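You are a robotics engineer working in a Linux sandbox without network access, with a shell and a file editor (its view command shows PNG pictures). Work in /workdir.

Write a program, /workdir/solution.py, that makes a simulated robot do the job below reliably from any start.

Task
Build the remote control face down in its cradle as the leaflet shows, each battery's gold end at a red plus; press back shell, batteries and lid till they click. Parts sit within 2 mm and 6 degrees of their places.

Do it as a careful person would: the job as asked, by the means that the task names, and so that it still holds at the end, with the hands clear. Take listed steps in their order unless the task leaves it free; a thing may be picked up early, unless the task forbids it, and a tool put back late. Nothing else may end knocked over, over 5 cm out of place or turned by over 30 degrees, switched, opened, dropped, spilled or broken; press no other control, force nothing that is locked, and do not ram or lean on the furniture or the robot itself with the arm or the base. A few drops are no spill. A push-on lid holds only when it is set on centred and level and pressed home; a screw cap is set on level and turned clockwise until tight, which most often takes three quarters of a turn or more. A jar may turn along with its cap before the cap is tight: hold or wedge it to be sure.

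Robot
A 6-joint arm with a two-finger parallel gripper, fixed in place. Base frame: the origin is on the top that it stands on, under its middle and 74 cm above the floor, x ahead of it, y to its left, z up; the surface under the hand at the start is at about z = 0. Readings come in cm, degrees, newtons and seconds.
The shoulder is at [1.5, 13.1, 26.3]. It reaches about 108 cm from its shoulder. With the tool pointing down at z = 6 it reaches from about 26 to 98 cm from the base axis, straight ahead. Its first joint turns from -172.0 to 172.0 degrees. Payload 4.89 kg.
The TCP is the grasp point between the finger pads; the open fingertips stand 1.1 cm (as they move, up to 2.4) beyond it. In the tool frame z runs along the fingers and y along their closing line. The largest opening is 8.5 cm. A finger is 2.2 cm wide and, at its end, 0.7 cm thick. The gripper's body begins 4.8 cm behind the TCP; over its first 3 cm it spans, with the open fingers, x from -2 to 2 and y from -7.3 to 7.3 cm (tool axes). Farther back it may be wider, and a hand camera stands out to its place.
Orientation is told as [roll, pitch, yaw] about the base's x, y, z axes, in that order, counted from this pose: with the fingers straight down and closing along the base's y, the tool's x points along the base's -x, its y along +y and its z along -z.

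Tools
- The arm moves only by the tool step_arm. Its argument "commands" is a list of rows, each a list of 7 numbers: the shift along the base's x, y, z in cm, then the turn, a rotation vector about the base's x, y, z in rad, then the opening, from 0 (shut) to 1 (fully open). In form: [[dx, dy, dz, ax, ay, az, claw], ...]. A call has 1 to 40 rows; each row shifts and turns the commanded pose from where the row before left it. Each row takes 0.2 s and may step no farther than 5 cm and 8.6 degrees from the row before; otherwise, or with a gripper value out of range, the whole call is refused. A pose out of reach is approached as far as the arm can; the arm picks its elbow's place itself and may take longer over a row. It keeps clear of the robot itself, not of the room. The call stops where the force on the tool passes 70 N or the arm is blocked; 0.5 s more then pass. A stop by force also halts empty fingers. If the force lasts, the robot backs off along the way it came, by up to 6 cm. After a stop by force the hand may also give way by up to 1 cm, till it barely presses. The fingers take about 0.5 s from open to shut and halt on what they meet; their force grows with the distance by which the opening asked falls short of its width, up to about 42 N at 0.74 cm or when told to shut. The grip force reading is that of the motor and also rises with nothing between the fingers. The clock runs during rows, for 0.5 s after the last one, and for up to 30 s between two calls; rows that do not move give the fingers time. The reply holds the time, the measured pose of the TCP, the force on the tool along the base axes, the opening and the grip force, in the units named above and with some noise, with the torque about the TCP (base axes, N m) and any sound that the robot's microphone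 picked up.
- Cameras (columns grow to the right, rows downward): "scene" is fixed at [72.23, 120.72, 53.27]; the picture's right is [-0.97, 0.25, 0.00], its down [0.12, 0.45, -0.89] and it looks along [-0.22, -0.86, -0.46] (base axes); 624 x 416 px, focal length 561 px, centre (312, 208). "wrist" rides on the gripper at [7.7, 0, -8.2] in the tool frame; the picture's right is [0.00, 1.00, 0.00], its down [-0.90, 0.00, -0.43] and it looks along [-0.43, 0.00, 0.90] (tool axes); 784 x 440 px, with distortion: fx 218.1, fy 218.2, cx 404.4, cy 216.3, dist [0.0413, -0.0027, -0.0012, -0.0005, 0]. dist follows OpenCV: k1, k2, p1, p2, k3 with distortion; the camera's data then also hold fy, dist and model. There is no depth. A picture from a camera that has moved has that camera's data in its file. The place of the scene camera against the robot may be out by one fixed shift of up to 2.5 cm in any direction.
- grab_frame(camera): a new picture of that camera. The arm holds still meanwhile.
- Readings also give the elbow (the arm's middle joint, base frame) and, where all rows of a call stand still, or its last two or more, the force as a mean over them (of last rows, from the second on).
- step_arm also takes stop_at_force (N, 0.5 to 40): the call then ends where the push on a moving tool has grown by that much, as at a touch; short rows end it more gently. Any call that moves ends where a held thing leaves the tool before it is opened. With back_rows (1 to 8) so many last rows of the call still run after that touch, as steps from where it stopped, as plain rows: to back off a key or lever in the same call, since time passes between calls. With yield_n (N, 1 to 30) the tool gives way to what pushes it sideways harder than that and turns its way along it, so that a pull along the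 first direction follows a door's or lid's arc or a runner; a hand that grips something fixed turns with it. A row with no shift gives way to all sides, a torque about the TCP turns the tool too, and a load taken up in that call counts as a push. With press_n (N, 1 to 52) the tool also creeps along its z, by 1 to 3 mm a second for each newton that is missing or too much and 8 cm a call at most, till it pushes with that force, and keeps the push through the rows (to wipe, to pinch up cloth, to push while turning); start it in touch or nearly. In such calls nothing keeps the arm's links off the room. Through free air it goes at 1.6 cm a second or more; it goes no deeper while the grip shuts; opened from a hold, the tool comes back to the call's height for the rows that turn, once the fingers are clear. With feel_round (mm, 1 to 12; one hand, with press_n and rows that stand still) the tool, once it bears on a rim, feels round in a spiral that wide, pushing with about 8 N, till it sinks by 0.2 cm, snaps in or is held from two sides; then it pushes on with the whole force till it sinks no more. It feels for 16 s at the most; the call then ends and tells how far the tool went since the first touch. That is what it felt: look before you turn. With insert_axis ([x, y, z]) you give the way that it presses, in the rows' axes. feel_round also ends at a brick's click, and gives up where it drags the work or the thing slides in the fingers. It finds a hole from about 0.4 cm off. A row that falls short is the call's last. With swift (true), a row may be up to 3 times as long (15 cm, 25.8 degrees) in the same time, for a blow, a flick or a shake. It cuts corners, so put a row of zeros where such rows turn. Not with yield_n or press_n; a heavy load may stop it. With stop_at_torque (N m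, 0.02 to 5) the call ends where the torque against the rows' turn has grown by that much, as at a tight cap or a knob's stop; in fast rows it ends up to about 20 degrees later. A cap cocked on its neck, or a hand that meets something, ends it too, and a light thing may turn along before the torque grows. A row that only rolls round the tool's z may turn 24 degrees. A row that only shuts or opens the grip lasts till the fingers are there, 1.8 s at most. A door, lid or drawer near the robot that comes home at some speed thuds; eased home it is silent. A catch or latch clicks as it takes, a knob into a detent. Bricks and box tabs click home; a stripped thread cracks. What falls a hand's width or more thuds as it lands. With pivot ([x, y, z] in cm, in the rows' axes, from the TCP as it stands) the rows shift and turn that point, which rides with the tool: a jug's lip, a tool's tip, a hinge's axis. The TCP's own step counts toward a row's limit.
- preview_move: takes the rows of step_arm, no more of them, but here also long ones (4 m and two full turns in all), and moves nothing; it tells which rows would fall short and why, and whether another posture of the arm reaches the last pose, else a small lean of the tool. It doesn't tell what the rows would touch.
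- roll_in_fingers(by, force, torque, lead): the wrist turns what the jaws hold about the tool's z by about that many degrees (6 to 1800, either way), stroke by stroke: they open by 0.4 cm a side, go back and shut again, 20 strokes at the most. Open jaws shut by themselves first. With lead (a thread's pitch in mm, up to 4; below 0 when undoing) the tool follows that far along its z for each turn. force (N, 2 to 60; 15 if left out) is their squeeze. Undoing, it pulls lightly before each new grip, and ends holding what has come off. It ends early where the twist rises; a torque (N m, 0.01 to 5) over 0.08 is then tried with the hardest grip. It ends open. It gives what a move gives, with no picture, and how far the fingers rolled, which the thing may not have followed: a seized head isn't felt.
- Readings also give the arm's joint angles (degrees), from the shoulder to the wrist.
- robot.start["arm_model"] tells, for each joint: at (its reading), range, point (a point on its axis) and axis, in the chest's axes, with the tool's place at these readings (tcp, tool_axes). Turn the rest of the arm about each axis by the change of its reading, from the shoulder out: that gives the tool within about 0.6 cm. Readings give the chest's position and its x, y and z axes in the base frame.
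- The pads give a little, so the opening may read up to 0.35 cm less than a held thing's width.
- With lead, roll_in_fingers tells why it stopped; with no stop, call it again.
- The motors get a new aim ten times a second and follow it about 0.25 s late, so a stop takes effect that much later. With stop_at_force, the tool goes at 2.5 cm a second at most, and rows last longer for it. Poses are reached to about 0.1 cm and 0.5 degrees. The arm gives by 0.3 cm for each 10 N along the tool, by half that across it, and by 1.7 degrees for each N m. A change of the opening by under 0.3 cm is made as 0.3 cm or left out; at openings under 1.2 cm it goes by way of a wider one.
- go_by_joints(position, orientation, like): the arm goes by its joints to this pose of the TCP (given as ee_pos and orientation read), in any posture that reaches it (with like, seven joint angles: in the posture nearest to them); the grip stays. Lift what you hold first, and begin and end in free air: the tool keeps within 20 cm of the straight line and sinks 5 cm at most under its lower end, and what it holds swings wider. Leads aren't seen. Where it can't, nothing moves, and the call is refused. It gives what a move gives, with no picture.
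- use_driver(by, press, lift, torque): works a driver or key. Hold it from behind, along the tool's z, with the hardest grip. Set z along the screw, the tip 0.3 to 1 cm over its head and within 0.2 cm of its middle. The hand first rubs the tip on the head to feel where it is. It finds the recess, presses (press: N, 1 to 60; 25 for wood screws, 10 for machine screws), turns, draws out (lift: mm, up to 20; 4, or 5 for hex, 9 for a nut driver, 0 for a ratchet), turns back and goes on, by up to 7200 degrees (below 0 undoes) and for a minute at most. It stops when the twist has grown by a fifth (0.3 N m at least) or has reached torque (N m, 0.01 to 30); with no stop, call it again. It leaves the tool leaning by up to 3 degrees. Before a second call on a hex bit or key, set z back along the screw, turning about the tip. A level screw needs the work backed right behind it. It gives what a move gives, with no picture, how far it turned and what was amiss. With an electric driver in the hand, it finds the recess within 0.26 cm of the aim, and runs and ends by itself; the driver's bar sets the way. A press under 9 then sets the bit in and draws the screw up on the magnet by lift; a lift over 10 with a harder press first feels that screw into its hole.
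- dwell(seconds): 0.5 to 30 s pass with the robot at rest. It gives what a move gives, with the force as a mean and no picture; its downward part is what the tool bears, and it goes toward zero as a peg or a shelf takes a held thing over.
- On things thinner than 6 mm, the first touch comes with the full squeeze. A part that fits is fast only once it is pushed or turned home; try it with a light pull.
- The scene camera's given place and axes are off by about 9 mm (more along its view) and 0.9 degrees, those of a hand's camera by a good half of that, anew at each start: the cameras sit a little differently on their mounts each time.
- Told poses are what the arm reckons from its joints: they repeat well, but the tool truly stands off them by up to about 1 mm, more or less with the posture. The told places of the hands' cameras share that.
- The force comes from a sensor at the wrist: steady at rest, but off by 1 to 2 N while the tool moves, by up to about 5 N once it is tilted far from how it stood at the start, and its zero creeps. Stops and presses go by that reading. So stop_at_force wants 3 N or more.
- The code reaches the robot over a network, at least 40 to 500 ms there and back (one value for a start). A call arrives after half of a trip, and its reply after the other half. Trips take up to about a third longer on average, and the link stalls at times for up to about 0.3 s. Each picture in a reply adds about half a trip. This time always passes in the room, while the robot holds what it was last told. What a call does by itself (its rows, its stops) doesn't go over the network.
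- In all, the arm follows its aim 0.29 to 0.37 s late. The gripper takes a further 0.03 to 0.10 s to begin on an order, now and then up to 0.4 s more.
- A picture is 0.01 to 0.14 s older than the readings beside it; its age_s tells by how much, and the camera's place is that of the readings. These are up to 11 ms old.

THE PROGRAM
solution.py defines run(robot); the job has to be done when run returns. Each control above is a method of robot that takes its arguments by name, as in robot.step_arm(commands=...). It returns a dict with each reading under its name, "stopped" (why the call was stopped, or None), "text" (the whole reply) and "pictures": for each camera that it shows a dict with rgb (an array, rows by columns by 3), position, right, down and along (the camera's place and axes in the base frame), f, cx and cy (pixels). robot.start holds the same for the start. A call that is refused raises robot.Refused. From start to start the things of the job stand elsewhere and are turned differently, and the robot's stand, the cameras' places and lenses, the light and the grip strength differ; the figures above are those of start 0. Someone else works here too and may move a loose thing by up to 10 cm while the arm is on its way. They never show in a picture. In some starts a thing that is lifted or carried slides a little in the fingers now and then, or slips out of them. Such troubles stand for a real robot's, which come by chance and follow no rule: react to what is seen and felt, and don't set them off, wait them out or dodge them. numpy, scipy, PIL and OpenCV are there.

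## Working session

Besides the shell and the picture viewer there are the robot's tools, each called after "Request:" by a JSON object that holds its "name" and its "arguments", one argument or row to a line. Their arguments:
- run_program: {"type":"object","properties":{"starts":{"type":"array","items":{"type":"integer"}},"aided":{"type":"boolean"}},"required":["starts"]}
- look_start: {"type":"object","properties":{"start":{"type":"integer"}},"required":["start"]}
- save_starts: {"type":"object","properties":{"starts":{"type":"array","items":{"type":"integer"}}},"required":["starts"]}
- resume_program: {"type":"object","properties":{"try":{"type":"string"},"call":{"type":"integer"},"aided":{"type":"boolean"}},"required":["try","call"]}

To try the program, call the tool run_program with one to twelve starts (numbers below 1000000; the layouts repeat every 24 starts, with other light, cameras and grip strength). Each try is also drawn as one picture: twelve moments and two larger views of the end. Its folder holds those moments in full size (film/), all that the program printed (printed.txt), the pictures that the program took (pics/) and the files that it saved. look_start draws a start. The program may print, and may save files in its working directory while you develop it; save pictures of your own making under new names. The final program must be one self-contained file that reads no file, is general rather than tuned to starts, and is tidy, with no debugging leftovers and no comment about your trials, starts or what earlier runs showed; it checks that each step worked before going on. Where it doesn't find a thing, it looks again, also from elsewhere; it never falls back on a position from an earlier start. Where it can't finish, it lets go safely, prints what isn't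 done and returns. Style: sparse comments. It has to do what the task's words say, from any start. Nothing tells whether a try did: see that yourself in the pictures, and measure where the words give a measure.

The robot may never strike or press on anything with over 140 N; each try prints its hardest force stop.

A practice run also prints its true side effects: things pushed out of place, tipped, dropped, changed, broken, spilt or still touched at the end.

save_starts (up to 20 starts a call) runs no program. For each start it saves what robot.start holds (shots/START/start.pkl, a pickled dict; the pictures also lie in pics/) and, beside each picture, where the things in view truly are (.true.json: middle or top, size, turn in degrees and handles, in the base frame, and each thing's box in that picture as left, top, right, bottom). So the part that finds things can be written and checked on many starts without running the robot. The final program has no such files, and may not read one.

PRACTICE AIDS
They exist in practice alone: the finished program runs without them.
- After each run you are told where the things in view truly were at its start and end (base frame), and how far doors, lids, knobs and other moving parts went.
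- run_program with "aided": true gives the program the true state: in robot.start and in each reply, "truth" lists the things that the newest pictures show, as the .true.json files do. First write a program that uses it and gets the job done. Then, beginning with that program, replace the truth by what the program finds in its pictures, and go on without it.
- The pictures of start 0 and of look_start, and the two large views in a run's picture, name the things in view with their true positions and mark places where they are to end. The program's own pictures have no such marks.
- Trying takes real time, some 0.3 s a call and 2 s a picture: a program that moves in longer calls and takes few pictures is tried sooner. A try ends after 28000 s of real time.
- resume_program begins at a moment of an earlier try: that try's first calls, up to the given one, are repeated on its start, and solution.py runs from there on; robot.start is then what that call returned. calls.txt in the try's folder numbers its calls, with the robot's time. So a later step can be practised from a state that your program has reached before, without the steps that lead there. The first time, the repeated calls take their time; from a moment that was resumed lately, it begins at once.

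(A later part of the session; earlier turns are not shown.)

View /workdir/tmp/s.png

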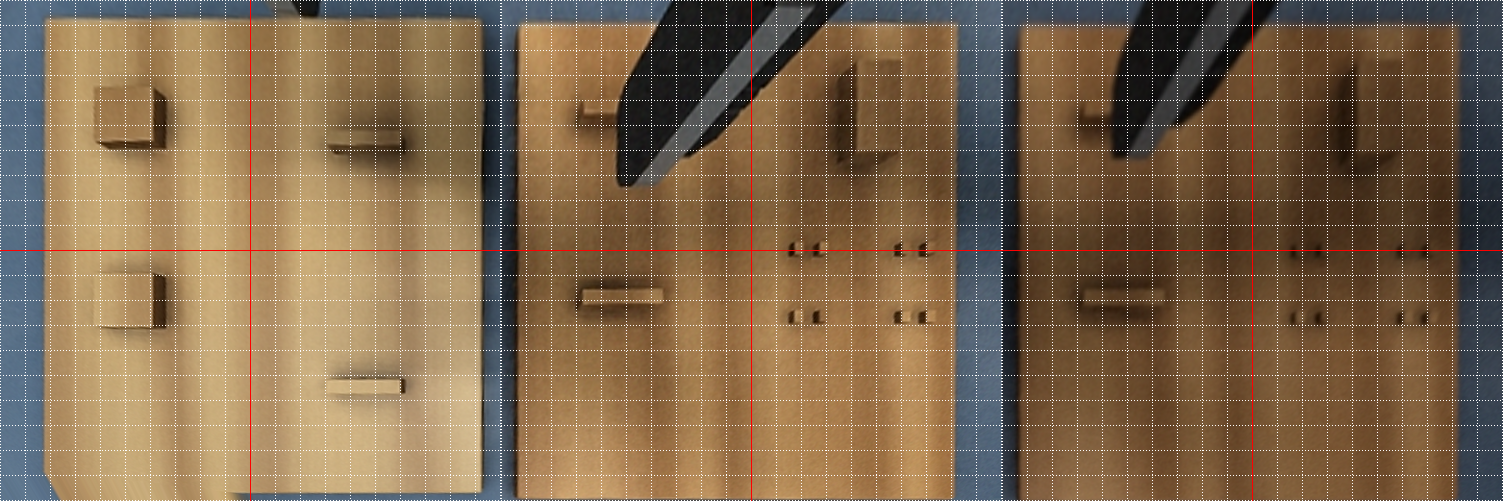

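```bash
cd /workdir; wc -l src/*.py dev/*; df -h . | tail -1
```

```text
     68 src/a_base.py
    107 src/b_shape.py
    101 src/c_parts.py
    185 src/d_fit.py
     23 src/dev_log.py
    153 src/e_arm.py
    101 src/f_world.py
    176 src/g_find.py
     63 src/h_station.py
    133 src/i_survey.py
     87 src/j_grips.py
    168 src/k_hands.py
    208 src/k_plan.py
    245 src/l_job.py
      3 dev/L
     13 dev/P
      4 dev/R
     20 dev/S
     17 dev/T
      0 dev/__pycache__
     41 dev/ba.py
     38 dev/ba2.py
     51 dev/basic.py
     61 dev/ck.py
     29 dev/collect.py
     33 dev/data.py
     20 dev/fing.py
     20 dev/meas.py
     68 dev/models0.py
     65 dev/pfit.py
     17 dev/snaps.py
     27 dev/t_cal.py
     13 dev/t_fp.py
     17 dev/t_fr.py
     11 dev/t_ir.py
      9 dev/t_map.py
     23 dev/t_pin.py
     30 dev/t_plan.py
     19 dev/t_sight.py
     16 dev/t_spots.py
     15 dev/view.py
   2498 total
/dev/vda        252G  8.1G   74G  10% /wc: dev/__pycache__: Is a directory
```

```bash
cd /workdir; cat src/a_base.py src/b_shape.py src/c_parts.py
```

```text
"""Builds the remote control in its cradle. Lengths in cm, poses as 4x4 matrices."""
from contextlib import suppress
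from functools import cache, cached_property

import cv2
import numpy as np
from scipy.spatial.transform import Rotation
from dev_log import log, snap, checkpoint, DEBUG, BUILDER  # dev

UP = np.array([0.0, 0.0, 1.0])


def turn(axis, degrees):
    return Rotation.from_euler(axis, degrees, degrees=True).as_matrix()


def pose(p=(0, 0, 0), R=np.eye(3)):
    T = np.eye(4)
    T[:3, :3], T[:3, 3] = R, p
    return T


def flat(x, y, z, yaw=0.0):
    return pose((x, y, z), turn('z', yaw))


def inv(T):
    return pose(-T[:3, :3].T @ T[:3, 3], T[:3, :3].T)


def apply(T, points):
    return np.asarray(points, float) @ T[:3, :3].T + T[:3, 3]


def nudged(T, twist):
    """T after a small shift and turn given in its own axes."""
    return T @ pose(twist[:3], Rotation.from_rotvec(twist[3:]).as_matrix())


def twist_of(T):
    return np.r_[T[:3, 3], Rotation.from_matrix(T[:3, :3]).as_rotvec()]


def adjoint(T):
    R, p = T[:3, :3], T[:3, 3]
    return np.block([[R, np.cross(p, R.T).T], [np.zeros((3, 3)), R]])


def yaw_of(T):
    return np.degrees(np.arctan2(T[1, 0] - T[0, 1], T[0, 0] + T[1, 1]))


def tilt_of(T):
    return np.degrees(np.arccos(np.clip(T[2, 2], -1, 1)))


def gap(A, B):
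    """Distance and angle between two poses."""
    t = twist_of(inv(A) @ B)
    return np.linalg.norm(t[:3]), np.degrees(np.linalg.norm(t[3:]))


def wrap(degrees):
    return (degrees + 180) % 360 - 180


def unit(v):
    return np.asarray(v, float) / np.linalg.norm(v)
from a_base import *  # dev


# ---------------------------------------------------------------- shapes

def rect(w, h, x=0.0, y=0.0, r=0.0):
    if not r:
        return np.array([(-w, -h), (w, -h), (w, h), (-w, h)]) / 2 + (x, y)
    a = np.radians((np.arange(4)[:, None] * 90 + np.linspace(180, 270, 5)).ravel())
    return np.repeat(rect(w - 2 * r, h - 2 * r, x, y), 5, 0) + r * np.c_[np.cos(a), np.sin(a)]


def disc(r, x=0.0, y=0.0, n=16):
    a = np.arange(n) * 2 * np.pi / n
    return r * np.c_[np.cos(a), np.sin(a)] + (x, y)


class Shape:
    """A body as flat faces; faces that look alike share a tone, and each tone has a paint."""

    def __init__(self):
        self.faces, self.paints = [], []

    def tone(self, paint):
        self.paints.append(paint)
        return len(self.paints) - 1

    def face(self, loops, tone, T):
        self.faces.append(([apply(T, loop) for loop in loops], tone))

    def prism(self, ring, z0, z1, paint, holes=(), top=None, T=np.eye(4)):
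        lower = [np.c_[q, np.full(len(q), z0)] for q in [ring] + [h[::-1] for h in holes]]
        upper = [np.c_[q, np.full(len(q), z1)] for q in [ring if top is None else top] + [h[::-1] for h in holes]]
        self.face(upper, self.tone(paint), T)
        self.face([q[::-1] for q in lower], self.tone(paint), T)
        for a, b in zip(lower, upper):
            for i in range(len(a)):
                if i == 0 or unit(a[i] - a[i - 1]) @ unit(a[i - 1] - a[i - 2]) < 0.8:
                    tone = self.tone(paint)
                self.face([[a[i - 1], a[i], b[i], b[i - 1]]], tone, T)
        return self

    def box(self, w, h, x, y, z0, z1, paint, bevel=0.0):
        self.prism(rect(w, h, x, y), z0, z1 - bevel, paint)
        if bevel:
            self.prism(rect(w, h, x, y), z1 - bevel, z1, paint, top=rect(w - 2 * bevel, h - 2 * bevel, x, y))
        return self

    def mark(self, ring, z, paint):
        self.face([np.c_[ring, np.full(len(ring), z + 0.003)]], self.tone(paint), np.eye(4))
        return self

    def done(self, lead=None):
        """lead: the paint that gives the body away."""
        self.lead = lead or self.paints[0]
        loops = [(i, q) for i, (qs, _) in enumerate(self.faces) for q in qs]
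        self.a = np.vstack([q for _, q in loops])
        self.b = np.vstack([np.roll(q, -1, 0) for _, q in loops])
        self.owner = np.concatenate([np.full(len(q), i) for i, q in loops])
        self.normal = np.array([unit(np.cross(qs[0], np.roll(qs[0], -1, 0)).sum(0)) for qs, _ in self.faces])
        self.anchor = np.array([qs[0][0] for qs, _ in self.faces])
        self.tones = np.array([t for _, t in self.faces])
        self.low, self.high = self.a.min(0), self.a.max(0)
        self.corners = np.array([(x, y, z) for x in (0, 1) for y in (0, 1) for z in (0, 1)]) \
            * (self.high - self.low) + self.low
        self.middle = (self.low + self.high) / 2
        return self

    @cached_property
    def points(self):
        """Points all along the edges."""
        count = (np.linalg.norm(self.b - self.a, axis=1) / 0.4).astype(int) + 1
        k, edge = spread(0 * count, count)
        points = self.a[edge] + (k / count[edge])[:, None] * (self.b - self.a)[edge]
        return points[np.unique(np.round(points / 0.2), axis=0, return_index=True)[1]]


def spread(first, count):
    """Runs of consecutive integers, and the run that each belongs to."""
    run = np.repeat(np.arange(len(count)), count)
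    return np.arange(len(run)) + (first - np.cumsum(count) + count)[run], run


def render(bodies, f, centre, size):
    """Tone (0 for none, counted on through the bodies) and nearness per pixel for (shape, pose in the lens) pairs."""
    w, h = size
    best, base = np.zeros(w * h, np.int64), 1
    for shape, T in bodies:
        a, b, n = apply(T, shape.a), apply(T, shape.b), shape.normal @ T[:3, :3].T
        d = (n * apply(T, shape.anchor)).sum(1)
        shown = (d < -1e-6) & (np.bincount(shape.owner, a[:, 2] < 0.5) == 0)
        keep = shown[shape.owner]
        a, b, face = f * a[keep, :2] / a[keep, 2:] + centre, f * b[keep, :2] / b[keep, 2:] + centre, shape.owner[keep]
        rows = np.clip(np.ceil(np.sort(np.c_[a[:, 1], b[:, 1]])), 0, h).astype(int)
        y, e = spread(rows[:, 0], rows[:, 1] - rows[:, 0])
        x = a[e, 0] + (y - a[e, 1]) * (b[e, 0] - a[e, 0]) / (b[e, 1] - a[e, 1])
        x = np.clip(np.ceil(x), 0, w).astype(int)
        order = np.argsort((face[e] * h + y) * (w + 1) + x)
        x, y, face = x[order].reshape(-1, 2), y[order][::2], face[e][order][::2]
        plane = n[face] / d[face, None] * 2.0 ** 30
        start = (plane[:, 1] * (y - centre[1]) - plane[:, 0] * centre[0]) / f + plane[:, 2]
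        x, s = spread(x[:, 0], x[:, 1] - x[:, 0])
        near = (start[s] + (plane[:, 0] / f)[s] * x).astype(np.int64)
        np.maximum.at(best, (y * w)[s] + x, near << 14 | (shape.tones[face] + base)[s])
        base += len(shape.paints)
    best = best.reshape(h, w)
    return best & 16383, (best >> 14).astype(np.float32) / 2.0 ** 30
from b_shape import *  # dev


# ---------------------------------------------------------------- the things of the job
# Each stands on z = 0 the way up that it is built in, with y towards the remote's display end.

PITCH = np.array([1.767, 1.955])
CAP, FLANGE, PAD = 0.48, 0.55, 0.8
BAY = -4.477
SIDES = (-1, 1)
ALONG_Y = pose(R=turn('x', -90))


def cradle_shape():
    s = Shape().box(8.25, 19.35, 0, 0, 0, 1.2, 'slate')
    s.mark(np.array([(-0.4, -1.11), (0.4, -1.11), (0.4, -0.13), (1.12, -0.13), (0, 1.1), (-1.12, -0.13),
                     (-0.4, -0.13)]), 1.2, 'yellow')
    for k in SIDES:
        s.box(5.35, 4.87, 0, k * 5.52, 1.2, 1.6, 'slate').box(3.18, 0.84, 0, k * 8.55, 1.2, 2.17, 'slate', 0.24)
        for j in SIDES:
            s.box(0.8, 2.0, j * 3.18, k * 6.1, 1.2, 2.17, 'slate', 0.24)
            s.prism(disc(0.33, j * 3.19, k * 8.79), 1.2, 1.32, 'steel')
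    return s.done()


def front_shape():
    outer, inner = rect(5.46, 16.2, r=0.8), rect(5.06, 15.8, r=0.6)
    holes = [rect(1.43, 1.33, *(PITCH * (i, j))) for i in (-1, 0, 1) for j in (-1, 0, 1)]
    s = Shape().prism(outer, 0, 0.2, 'white', holes + [rect(3.6, 3.2, 0, 5.0)])
    s.prism(np.vstack([[(-1.14, 8.1)], np.roll(outer, 5, 0), [(1.14, 8.1), (1.14, 7.9)], np.roll(inner, 5, 0)[::-1],
                       [(-1.14, 7.9)]]), 0.2, 0.94, 'white')
    for k in SIDES:
        s.prism(disc(0.28, k * 1.8, -3.25), 0.2, 0.65, 'white')
        s.prism(disc(0.16, k * 1.8, -3.25), 0.65, 1.25, 'white', top=disc(0.1, k * 1.8, -3.25))
        s.box(0.27, 2.37, k * 2.366, 5.0, 0.2, 0.52, 'white', 0.08)
        s.box(0.79, 0.34, k * 1.91, 7.23, 0.2, 0.63, 'white', 0.08)
        s.box(0.32, 0.3, k * 1.325, 7.477, 0.2, 0.64, 'white', 0.08)
    return s.box(4.0, 0.06, 0, 2.92, 0.2, 0.3, 'white').done()


def keys_shape(spots, outline, paint):
    s = Shape().prism(np.array(outline), CAP, FLANGE, paint)
    for x, y in PITCH * spots:
        s.prism(rect(1.08, 1.0, x, y), 0, 0.1, paint, top=rect(1.28, 1.2, x, y)).box(1.28, 1.2, x, y, 0.1, CAP, paint)
        s.box(1.05, 1.22, x, y, FLANGE, PAD, paint).mark(disc(0.245, x, y), PAD, 'black')
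    return s.done()


def board_shape():
    s = Shape().prism(rect(4.59, 10.85, r=0.15), 0, 0.13, 'green', [disc(0.21, k * 1.8, -5.04) for k in SIDES])
    s.prism(disc(0.59, 0, -0.39), 0.13, 1.06, 'black').box(1.4, 1.4, 0, 1.81, 0.13, 0.29, 'black')
    s.prism(disc(0.25, -1.5, -2.59), 0.13, 0.85, 'navy')
    return s.prism(disc(0.25, 0, -0.38), 4.68, 5.54, 'grey', T=ALONG_Y).done()


def back_shape():
    outer = rect(5.48, 16.18, r=0.78)
    s = Shape().prism(outer, 1.42, 1.6, 'white', [rect(3.17, 5.52, 0, BAY)])
    s.prism(outer, 0.36, 1.42, 'white', [rect(2.55, 4.86, 0, BAY)]).prism(outer, 0.25, 0.36, 'white')
    s.prism(rect(4.96, 15.7, r=0.55), 0, 0.25, 'white').box(0.25, 3.4, 0, BAY, 0.36, 0.85, 'white')
    arm = np.array([(0.08, 0.08), (0.08, 0.34), (-0.08, 0.34)])
    plus = np.vstack([arm @ turn('z', a)[:2, :2].T for a in (0, 90, 180, 270)])
    for k in SIDES:
        s.mark(plus + (k * 0.71, BAY + k * 1.45), 0.36, 'red')
        s.mark(rect(0.68, 0.16, -k * 0.71, BAY + k * 1.45), 0.36, 'black')
    return s.done()


def battery_shape():
    s = Shape().prism(disc(0.51), -2.145, 0.99, 'black', T=ALONG_Y).prism(disc(0.51), 0.99, 2.07, 'gold', T=ALONG_Y)
    return s.prism(disc(0.15), 2.07, 2.24, 'steel', T=ALONG_Y).done('gold')


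def tray_shape(blocks):
    s = Shape().box(18.4, 20.0, 0, 0, 0, 0.8, 'wood')
    for w, h, x, y, top in blocks:
        s.box(w, h, x, y, 0.8, top, 'wood')
    return s.done()


CRADLE, FRONT, BOARD, BACK, BATTERY = cradle_shape(), front_shape(), board_shape(), back_shape(), battery_shape()
FRAME = Shape().prism(rect(4.36, 4.0), 0, 0.05, 'black', [rect(3.55, 3.07)]) \
    .prism(rect(4.36, 4.0), 0.05, 0.36, 'black', [rect(3.96, 3.6)]).done()
DISPLAY = Shape().box(3.87, 3.48, 0, 0, 0.05, 0.18, 'grey').box(3.87, 2.87, 0, 0.305, 0.18, 0.32, 'white') \
    .box(3.58, 0.5, 0, -1.43, 0.18, 0.32, 'pink').done('white')
ROCKER = keys_shape([(0, -0.5), (0, 0.5)], rect(1.44, 3.7), 'navy')
POWER = keys_shape([(0, 0)], rect(1.44, 1.7), 'orange')
MAT = keys_shape([(0, 1), (0, 0), (1, 0), (-1, -1), (0, -1), (1, -1)],
                 [(-2.487, -2.8), (2.487, -2.8), (2.487, 0.96), (0.92, 0.96), (0.92, 2.8), (-0.92, 2.8),
                  (-0.92, -1.02), (-2.487, -1.02)], 'grey')
WINDOW = Shape().box(2.19, 0.78, 0, 0, 0, 1.15, 'ruby').box(2.88, 0.21, 0, 0.05, 0.01, 0.54, 'ruby').done()
LID = Shape().box(3.08, 5.42, 0, 0, 0, 0.15, 'white') \
    .mark(np.array([(0, 0.12), (0.5, 1.08), (-0.5, 1.08)]), 0.15, 'slate').done()
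TRAYS = (tray_shape([(0.36, 0.46, x, y, 1.15) for x in (2.31, 3.33, 6.73, 7.74) for y in (0.42, -2.4)]),
         tray_shape([(3.0, 0.6, 4.6, y, 1.62) for y in (4.84, -5.27)]))
FILTER = Shape().box(5.0, 16.8, 0, 0, 0, 1.6, 'black').done()
SLOPE = 60.0
LEAFLET = Shape()
for row in range(6):
    LEAFLET.prism(rect(42, 5.1, 0, 5.1 * row + 2.55), -0.1, 0, 'print', T=pose(R=turn('x', SLOPE)))
LEAFLET.done()
```

```bash
cd /workdir; cat src/d_fit.py src/e_arm.py src/f_world.py
```

```text
from c_parts import *  # dev


# ---------------------------------------------------------------- fitting shapes to pictures

def blur(image, sigma):
    return cv2.GaussianBlur(image, (0, 0), sigma, borderType=cv2.BORDER_REPLICATE)


def total(image):
    return image[..., 0] + image[..., 1] + image[..., 2]


class Eye:
    """The hand camera's lens, and the correction of its told place."""

    def __init__(self, picture):
        self.f = np.array([picture['f'], picture.get('fy', picture['f'])])
        self.centre = np.array([picture['cx'], picture['cy']])
        self.dist = picture.get('dist', np.zeros(5))
        self.fix = np.eye(4)
        self.softness = 0.9
        self.table = None

    def pixels(self, x, y):
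        k1, k2, p1, p2, k3 = (float(k) for k in self.dist)
        r = np.minimum(x * x + y * y, 9)
        g = 1 + r * (k1 + r * (k2 + r * k3))
        return (self.centre[0] + self.f[0] * (x * g + 2 * p1 * x * y + p2 * (r + 2 * x * x)),
                self.centre[1] + self.f[1] * (y * g + p1 * (r + 2 * y * y) + 2 * p2 * x * y))


class View:
    """A picture, with what of the hand stands in it."""

    def __init__(self, eye, picture, tool=None, hand=()):
        self.eye, self.rgb, self.tool, self.hand, self.cover = eye, picture['rgb'], tool, list(hand), None
        axes = np.c_[picture['right'], picture['down'], picture['along']]
        self.told = pose(picture['position'], Rotation.from_matrix(axes).as_matrix())

    @property
    def lens(self):
        return self.told @ self.eye.fix

    def project(self, points):
        q = apply(inv(self.lens), points)
        z = np.maximum(q[..., 2], 1e-3)
        return self.eye.pixels(q[..., 0] / z, q[..., 1] / z)

    def clear_of_hand(self, points):
        if self.cover is None:
            hand = [(s, inv(self.lens) @ T) for s, T in self.hand]
            self.cover = render(hand, 100.0, np.array([200.0, 110.0]), (400, 220))[0] > 0
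        q = apply(inv(self.lens), points)
        q = np.clip(100 * q[..., :2] / np.maximum(q[..., 2:], 1e-3) + (200.5, 110.5), 0, (399, 219)).astype(int)
        return ~self.cover[q[..., 1], q[..., 0]]

    def sample(self, u, v, soften=0.0):
        image = self.rgb.astype(np.float32)
        u, v = u.astype(np.float32), v.astype(np.float32)
        h, w = image.shape[:2]
        return (cv2.remap(blur(image, soften) if soften else image, u, v, cv2.INTER_CUBIC, None, cv2.BORDER_REPLICATE),
                (u > 1) & (v > 1) & (u < w - 2) & (v < h - 2))


class Patch:
    """The undistorted part of a view round some points, at a given zoom."""

    def __init__(self, view, points, zoom, margin=14):
        eye = view.eye
        self.view, self.f = view, eye.f[0] * zoom
        q = apply(inv(view.lens), points)
        q = np.clip(q[:, :2] / np.maximum(q[:, 2:], 0.5), (-1.8, -1.0), (1.7, 1.0)) * self.f
        self.centre = margin - q.min(0)
        self.size = tuple(int(n) for n in np.ptp(q, axis=0) + 2 * margin)
        self.x, self.y = np.meshgrid(*[(np.arange(n) - c) / self.f for n, c in zip(self.size, self.centre)])
        soften = max(0.5, 0.9 / zoom)
        self.sigma = zoom * np.hypot(soften, eye.softness)
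        self.image, self.valid = view.sample(*eye.pixels(self.x, self.y), soften)
        if view.hand:
            self.valid &= self.draw(view.hand)[0] == 0
        self.reach = np.ones((2 * int(1.7 * self.sigma) + 1,) * 2, np.uint8)
        self.inner = cv2.erode(self.valid.astype(np.uint8), self.reach) > 0

    def draw(self, bodies):
        back = inv(self.view.lens)
        return render([(s, back @ T) for s, T in bodies], self.f, self.centre, self.size)

    def colours(self, tone):
        """The colour that each tone has, locally, in the picture."""
        h, w = tone.shape
        cell = int(3 * self.sigma) + 1
        rows, columns = h // cell + 1, w // cell + 1
        rank = np.cumsum(np.bincount(tone.ravel()) > 0) - 1
        count = rank[-1] + 1
        key = ((rank[tone] * rows + (np.arange(h) // cell)[:, None]) * columns + np.arange(w) // cell).ravel()
        edge = np.zeros((h, w), np.float32)
        edge[1:-1, 1:-1] = (tone[1:-1, 2:] != tone[1:-1, :-2]) | (tone[2:, 1:-1] != tone[:-2, 1:-1])
        weight = self.valid * np.exp(-5 * self.sigma * blur(edge, self.sigma)) + 1e-9

        def local(values):
            sums = np.bincount(key, values.ravel(), count * rows * columns).astype(np.float32)
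            sums = sums.reshape(count, rows, columns)
            wide = cv2.sepFilter2D(sums.reshape(-1, columns), -1, np.float32([0.4, 1, 0.4]), np.float32([1]))
            wide = wide.reshape(sums.shape)
            out = wide + 1e-4 * sums.sum((1, 2), keepdims=True)
            out[:, 1:] += 0.4 * wide[:, :-1]
            out[:, :-1] += 0.4 * wide[:, 1:]
            return out.ravel()

        norm = local(weight) + 1e-12
        means = np.stack([local(weight * self.image[..., c]) / norm for c in range(3)], -1)
        return means[key].reshape(h, w, 3)

    def compare(self, bodies):
        """Draws the bodies in the picture's own colours; gives the slopes and weights for moving the first."""
        tone, near = self.draw(bodies)
        mine = (tone > 0) & (tone <= len(bodies[0][0].paints))
        paint = self.colours(tone)
        front = cv2.dilate(near, self.reach)
        own = cv2.dilate(near * mine, self.reach)
        dx, dy = np.zeros_like(paint), np.zeros_like(paint)
        dx[:, 1:-1] = (paint[:, 2:] - paint[:, :-2]) * (tone[:, 2:] != tone[:, :-2])[..., None]
        dy[1:-1] = (paint[2:] - paint[:-2]) * (tone[2:] != tone[:-2])[..., None]
        dx, dy = blur(dx, self.sigma) / 2, blur(dy, self.sigma) / 2
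        steep = total(dx * dx + dy * dy) * self.sigma ** 2
        rest = self.image - blur(paint, self.sigma)
        dx, dy, rest = (q - cv2.blur(q, (2 * int(3 * self.sigma) + 1,) * 2) for q in (dx, dy, rest))
        noise = blur(total(rest * rest), 1.5 * self.sigma)
        weight = 1 / (6 + noise + 0.12 * blur(steep, 1.5 * self.sigma)) / self.sigma ** 2
        use = self.inner & (own > 0) & (own > 0.998 * front) & (steep > 0.3)
        self.tone, self.mine, self.paint = tone, mine, paint
        return use, own[use], dx[use], dy[use], rest[use], weight[use]

    def equations(self, bodies):
        """Normal equations for a small twist of the first body, in the lens's axes."""
        use, near, dx, dy, rest, weight = self.compare(bodies)
        x, y, zero = self.x[use], self.y[use], np.zeros(len(near))
        du = self.f * np.c_[near, zero, -x * near, -x * y, 1 + x * x, -y]
        dv = self.f * np.c_[zero, near, -y * near, -1 - y * y, x * y, x]
        xx, xy, yy = (weight * total(q) for q in (dx * dx, dx * dy, dy * dy))
        H = du.T @ (xx[:, None] * du + xy[:, None] * dv) + dv.T @ (xy[:, None] * du + yy[:, None] * dv)
        g = du.T @ (weight * total(dx * rest)) + dv.T @ (weight * total(dy * rest))
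        return H, -g


def refine(shape, T, views, others=(), zooms=(0.5, 1, 2), slack=(1, 1, 1, 0.5, 0.5, 0.5), prior=None, rounds=5):
    """Moves the shape till its edges lie on those in the views. slack: how far it may stray from prior, own axes."""
    prior = T if prior is None else prior
    hold = np.diag(1 / np.square(slack))
    for zoom in zooms:
        patches = [Patch(v, apply(T, shape.corners), zoom) for v in views]
        for _ in range(rounds):
            H, g = hold.copy(), -hold @ twist_of(inv(prior) @ T)
            for patch in patches:
                A = adjoint(inv(patch.view.lens) @ T)
                h, b = patch.equations([(shape, T), *others])
                H, g = H + A.T @ h @ A, g + A.T @ b
            step = np.linalg.solve(H, g) * 1.3
            moved = nudged(T, step)
            far = np.abs(apply(moved, shape.corners) - apply(T, shape.corners)).max()
            T = moved
            if far < 0.012 / zoom:
                break
    return T


def calibrate(eye, bodies, views, others=(), zooms=(0.5, 1, 2), rounds=4, doubt=0.1):
    """Corrects the camera's place on the hand and the poses of level (shape, pose) bodies; doubt is in their heights."""
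    poses, levels = [T for _, T in bodies], [flat(*T[:3, 3], yaw_of(T)) for _, T in bodies]
    hold = 1 / np.square([0.4, 0.4, 0.7] + [0.012] * 3 + [3, 3, doubt, 1e-4, 1e-4, 0.3] * len(bodies))
    for zoom in np.repeat(zooms, rounds):
        H = np.diag(hold)
        g = -hold * np.concatenate([twist_of(eye.fix)] + [twist_of(inv(L) @ T) for L, T in zip(levels, poses)])
        placed = [(s, T) for (s, _), T in zip(bodies, poses)]
        for i, (shape, T) in enumerate(placed):
            for view in views:
                patch = Patch(view, apply(T, shape.corners), zoom)
                h, b = patch.equations([placed[i], *placed[:i], *placed[i + 1:], *others])
                J = np.zeros((6, len(g)))
                J[:, :6], J[:, 6 * i + 6:6 * i + 12] = -np.eye(6), adjoint(inv(view.lens) @ T)
                H, g = H + J.T @ h @ J, g + J.T @ b
        step = np.linalg.solve(H, g).reshape(-1, 6) * 1.3
        eye.fix, poses = nudged(eye.fix, step[0]), [nudged(T, d) for T, d in zip(poses, step[1:])]
    return poses
from d_fit import *  # dev


# ---------------------------------------------------------------- the arm

DOWN = np.diag([-1.0, 1.0, -1.0])
MOUNT = pose((7.7, 0, -8.115), turn('y', -25.47) @ turn('z', 90))
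FULL, HALF_TIP = 8.5, 1.08


class Trouble(Exception):
    """A step did not work out."""


def tip_of(width):
    """How far the fingertips stand beyond the TCP at an opening."""
    return np.sqrt(5.7 ** 2 - (width / 2 - 0.55) ** 2) - 3.21 - max(0.045 - width / 60, 0)


def tip_height(T, width):
    """The height of the fingertips' lowest corner."""
    return apply(T, [(k * HALF_TIP, 0, tip_of(width)) for k in SIDES])[:, 2].min()


def hand_shape(width, spare=0.0, cache={}):
    """Fingers and linkage in the tool's axes, grown by spare."""
    key = round(width, 2), spare
    if key not in cache:
        s, tip, inner = Shape(), tip_of(width), max(width / 2 - spare, 0.001)

        def section(k, half, outer, near=inner):
            return rect(2 * (half + spare), outer + spare - near, 0, k * (near + outer + spare) / 2)

        for k in SIDES:
            s.prism(section(k, 1.1, width / 2 + 1.2), tip - 3.8, tip, 'black', top=section(k, 1.1, width / 2 + 0.68))
            s.prism(section(k, 1.9, width / 2 + 3.1), tip - 6.2, tip - 3.8, 'black',
                    top=section(k, 1.2, width / 2 + 1.5))
        cache[key] = s.box(4 + 2 * spare, width + 6.4 + 2 * spare, 0, 0, -9, tip - 6.2, 'black').done()
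    return cache[key]


def swing_and_yaw(T):
    """A tool's pose as its lean from straight down (a rotation vector) and its turn about itself."""
    axis = np.cross(-UP, T[:3, 2])
    swing = axis / max(np.linalg.norm(axis), 1e-9) * np.arccos(np.clip(-T[2, 2], -1, 1))
    return swing, yaw_of(Rotation.from_rotvec(-swing).as_matrix() @ T[:3, :3] @ DOWN)


def downward(x, y, z, yaw, lean=0.0):
    """The tool pointing down; lean raises the camera's side."""
    return pose((x, y, z), turn('z', yaw) @ DOWN @ turn('y', lean))


def backed(T, by):
    return T @ pose((0, 0, -by))


def raised(T, by):
    return pose(UP * by) @ T


class Arm:
    def __init__(self, robot):
        self.robot, self.reply = robot, robot.start
        model = robot.start['arm_model']
        point, axis = np.array(model['point']), np.array(model['axis'])
        plain = point - np.outer(point @ axis[1], axis[1])
        self.shoulder = point[0] + robot.start['chest position']
        self.side = (point[6] - point[0]) @ axis[1]
        self.links = np.linalg.norm(plain[3] - plain[1]), np.linalg.norm(plain[4] - plain[3])
        self.wrist = np.linalg.norm(plain[6, :2] - plain[5, :2]), point[5, 2] - model['tcp'][2]
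        self.bias, self.clicked = np.zeros(3), False
        self.aim, self.opening = self.tool, self.width
        self.eye = Eye(robot.start['pictures']['wrist'])

    @property
    def tool(self):
        return pose(self.reply['ee_pos'] + self.bias, turn('xyz', self.reply['orientation']) @ DOWN)

    @property
    def width(self):
        return self.reply['width']

    def posture(self, T):
        """First and last joint angle and the wrist's points for a pose, or None where it is out of reach."""
        centre = T[:3, 3] - self.wrist[1] * T[:3, 2]
        x, y, _ = centre - self.shoulder
        if np.hypot(x, y) < 24 or np.hypot(*T[:2, 3]) < 26:
            return None
        first = np.arctan2(y, x) - np.arcsin(self.side / np.hypot(x, y))
        left = np.array([-np.sin(first), np.cos(first), 0])
        inward = unit(np.cross(left, T[:3, 2]))
        bend = centre + self.wrist[0] * inward
        end = bend - self.side * left
        last = np.degrees(np.arctan2(-inward @ T[:3, 1], inward @ T[:3, 0]))
        arm = end - self.shoulder
        if not 14.5 + 0.22 * max(arm[2], 0) < np.linalg.norm(arm) < sum(self.links) - 0.8 or abs(last) > 172:
            return None
        return np.degrees(first), last, np.array([centre, bend, end, end - 2.5 * left])

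    def line(self, A, B, pace=4.5):
        """Poses from A to B, turning the way round that the last joint allows."""
        (s0, y0), (s1, y1) = swing_and_yaw(A), swing_and_yaw(B)
        spin = wrap(y1 - y0)
        a, b = self.posture(A), self.posture(B)
        if a and b:
            spin += 360 * round(((b[0] - b[1]) - (a[0] - a[1]) - spin) / 360)
        angle = abs(spin) + np.degrees(np.linalg.norm(s1 - s0))
        n = int(max(np.linalg.norm(B[:3, 3] - A[:3, 3]) / pace, angle / 8)) + 1
        return [pose(A[:3, 3] + t * (B[:3, 3] - A[:3, 3]),
                     Rotation.from_rotvec(s0 + t * (s1 - s0)).as_matrix() @ turn('z', y0 + t * spin) @ DOWN)
                for t in np.arange(1, n + 1) / n]

    def rows(self, poses):
        return [[float(v) for v in (*(B[:3, 3] - A[:3, 3]), *Rotation.from_matrix(B[:3, :3] @ A[:3, :3].T).as_rotvec(),
                                    np.clip(self.opening / FULL, 0, 1))]
                for A, B in zip([self.aim] + poses, poses)]

    def follow(self, poses, rest=1, **options):
        """Runs through the poses; tells whether the tool arrived unhindered."""
        rows = self.rows(poses + poses[-1:] * rest)
        for i in range(0, len(rows), 40):
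            self.reply = self.robot.step_arm(commands=rows[i:i + 40], **options)
            self.clicked |= any(sound in str(self.reply.get('heard')) for sound in ('snap', 'click'))
            if 'heard' in self.reply: log('heard', self.reply['heard'])  # dev
            self.aim = poses[min(i + 39, len(poses) - 1)]
            short = 'short' in self.reply['text'] or gap(self.aim, self.tool)[0] > 2.5
            if self.reply['stopped'] or short:
                self.aim = self.tool
                return False
        if rest and np.linalg.norm(self.reply['ft_force']) < 4:
            self.aim = nudged(self.aim, 0.5 * twist_of(inv(self.aim) @ self.tool))
        return True

    def move(self, *goals, pace=4.5, **options):
        poses = [self.aim]
        for goal in goals:
            poses += self.line(poses[-1], goal, pace)
        return self.follow(poses[1:], **options)

    def grip(self, opening):
        self.opening = opening
        self.follow([self.aim] * 3, rest=0)
        return self.width

    def look(self):
        picture = self.robot.grab_frame(camera='wrist')['pictures']['wrist']
        view = View(self.eye, picture)
        view.tool, view.width = view.told @ inv(MOUNT), self.width
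        view.hand = [(hand_shape(self.width, 0.15), view.tool)]
        change = 0.5 * (view.tool[:3, 3] - self.tool[:3, 3])
        self.bias = self.bias + change
        return view
from e_arm import *  # dev


# ---------------------------------------------------------------- moving about the station

HIGH = 4.5


def hand_balls(width):
    """Centres and radii of balls that cover the hand, in the tool's axes."""
    tip = tip_of(width)
    pairs = [(0, width / 2 + 0.35, tip - 0.9, 1.3), (0, width / 2 + 0.7, tip - 3, 1.4),
             (0, width / 2 + 1.3, tip - 6, 2.2), (0, 4.6, -8.5, 2.6)]
    return np.array([(x, k * y, z, r) for x, y, z, r in pairs for k in SIDES]
                    + [(0, 0, -11, 4.2), (0, 0, -17, 4.2), (-4.4, 0, -11, 2.8), (8.4, 0, -9.8, 2.2)])


class Relief:
    """The heights of all that is known round a spot."""

    def __init__(self, bodies, spot, half=14, scale=10):
        self.spot, self.scale, self.n = spot, scale, int(half * scale)
        far, n = 600.0, self.n
        back = inv(pose((*spot[:2], far), np.diag([1.0, -1, -1])))
        near = render([(s, back @ T) for s, T in bodies], far * scale, np.array([n, n]), (2 * n + 1, 2 * n + 1))[1]
        self.heights, self.grown = np.maximum(far - 1 / np.maximum(near, 0.5 / far), 0), {}

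    def under(self, points, margin=0.1):
        """The greatest height within margin of each point."""
        if margin not in self.grown:
            k = 2 * round(margin * self.scale) + 1
            self.grown[margin] = cv2.dilate(self.heights, cv2.getStructuringElement(cv2.MORPH_ELLIPSE, (k, k)))
        q = np.clip(np.round((points[..., :2] - self.spot[:2]) * (1, -1) * self.scale) + self.n, 0, 2 * self.n).astype(int)
        return self.grown[margin][q[..., 1], q[..., 0]]

    def clearance(self, points, margin=0.1):
        return (points[..., 2] - self.under(points, margin)).min()


class Mover(Arm):
    """The arm, keeping clear of the leaflets and of what lies on the table."""

    def __init__(self, robot):
        super().__init__(robot)
        self.leaflets, self.load = [], np.zeros((0, 4))
        self.home = np.array([55.0, 5.0, 40.0])

    def room(self, T, width=None):
        """Least distance of hand, load and wrist from the leaflets; below 0 also where the pose is out of reach."""
        posture = self.posture(T)
        if not posture:
            return -1.0
        balls = np.vstack([hand_balls(self.opening if width is None else width), self.load])
        points = np.vstack([apply(T, balls[:, :3]), posture[2]])
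        radii = np.r_[balls[:, 3], np.full(len(posture[2]), 5.0)]
        least = min((points[:, 2] - radii)[6:12].min() + 1, posture[2][:, 2].min() - 7)
        for P in self.leaflets:
            q = apply(inv(P @ pose(R=turn('x', SLOPE))), points)
            away = q - np.clip(q, (-22, -5, -14), (22, 30.6, 0))
            least = min(least, (np.linalg.norm(away, axis=1) - radii).min())
        return least

    def lowest(self, T):
        balls = np.vstack([hand_balls(self.opening), self.load])
        return (apply(T, balls[:, :3])[:, 2] - balls[:, 3]).min()

    def travel(self, goal):
        """Goes through free air, by way of home as far as that is needed."""
        for attempt in range(3):
            ends = [self.aim, goal]
            room = min(2.0, *(self.room(T) - 0.05 for T in ends))
            floor = min(HIGH, *(self.lowest(T) - 0.05 for T in ends))
            for share in (0, 0.08, 0.2, 0.4, 0.7, 1)[2 * attempt:]:
                via = [pose(T[:3, 3] + share * (self.home - T[:3, 3]), T[:3, :3]) for T in ends]
                stops = [self.aim, *via, goal] if share else ends
                path = [T for A, B in zip(stops, stops[1:]) for T in self.line(A, B)]
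                if all(self.room(T) > room and self.lowest(T) > floor for T in path):
                    break
            else:
                raise Trouble('no free way for the arm')
            if self.follow(path):
                return
        raise Trouble('the arm did not get to where it was sent')

    def stance(self, place, target, yaw):
        """A free pose of the tool from which the camera, at about that place, sees the target."""
        for shift in (0, 2, 4, 7, 11, 16):
            at = place + shift * unit(self.home - place)
            for spin in (0, 30, -30, 60, -60, 180, 90, -90, 135, -135):
                ahead, _, below = turn('z', -yaw - spin) @ (target - at)
                for tip in (0, -10, 10, -22):
                    T = downward(0, 0, 0, yaw + spin, 9 - np.degrees(np.arctan2(ahead, -below)) + tip)
                    T[:3, 3] = at - T[:3, :3] @ MOUNT[:3, 3]
                    x, _, z = apply(inv(T @ MOUNT), target)
                    if abs(x) < 0.8 * z and T[2, 2] < -0.7 and self.room(T) > 2 and self.lowest(T) > HIGH - 1:
                        return T
        raise Trouble('no place to look from')

    def look_at(self, target, yaw, back=0.0, side=0.0, height=13.5):
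        self.travel(self.stance(target + turn('z', yaw) @ (-back, side, height), target, yaw))
        return self.look()
```

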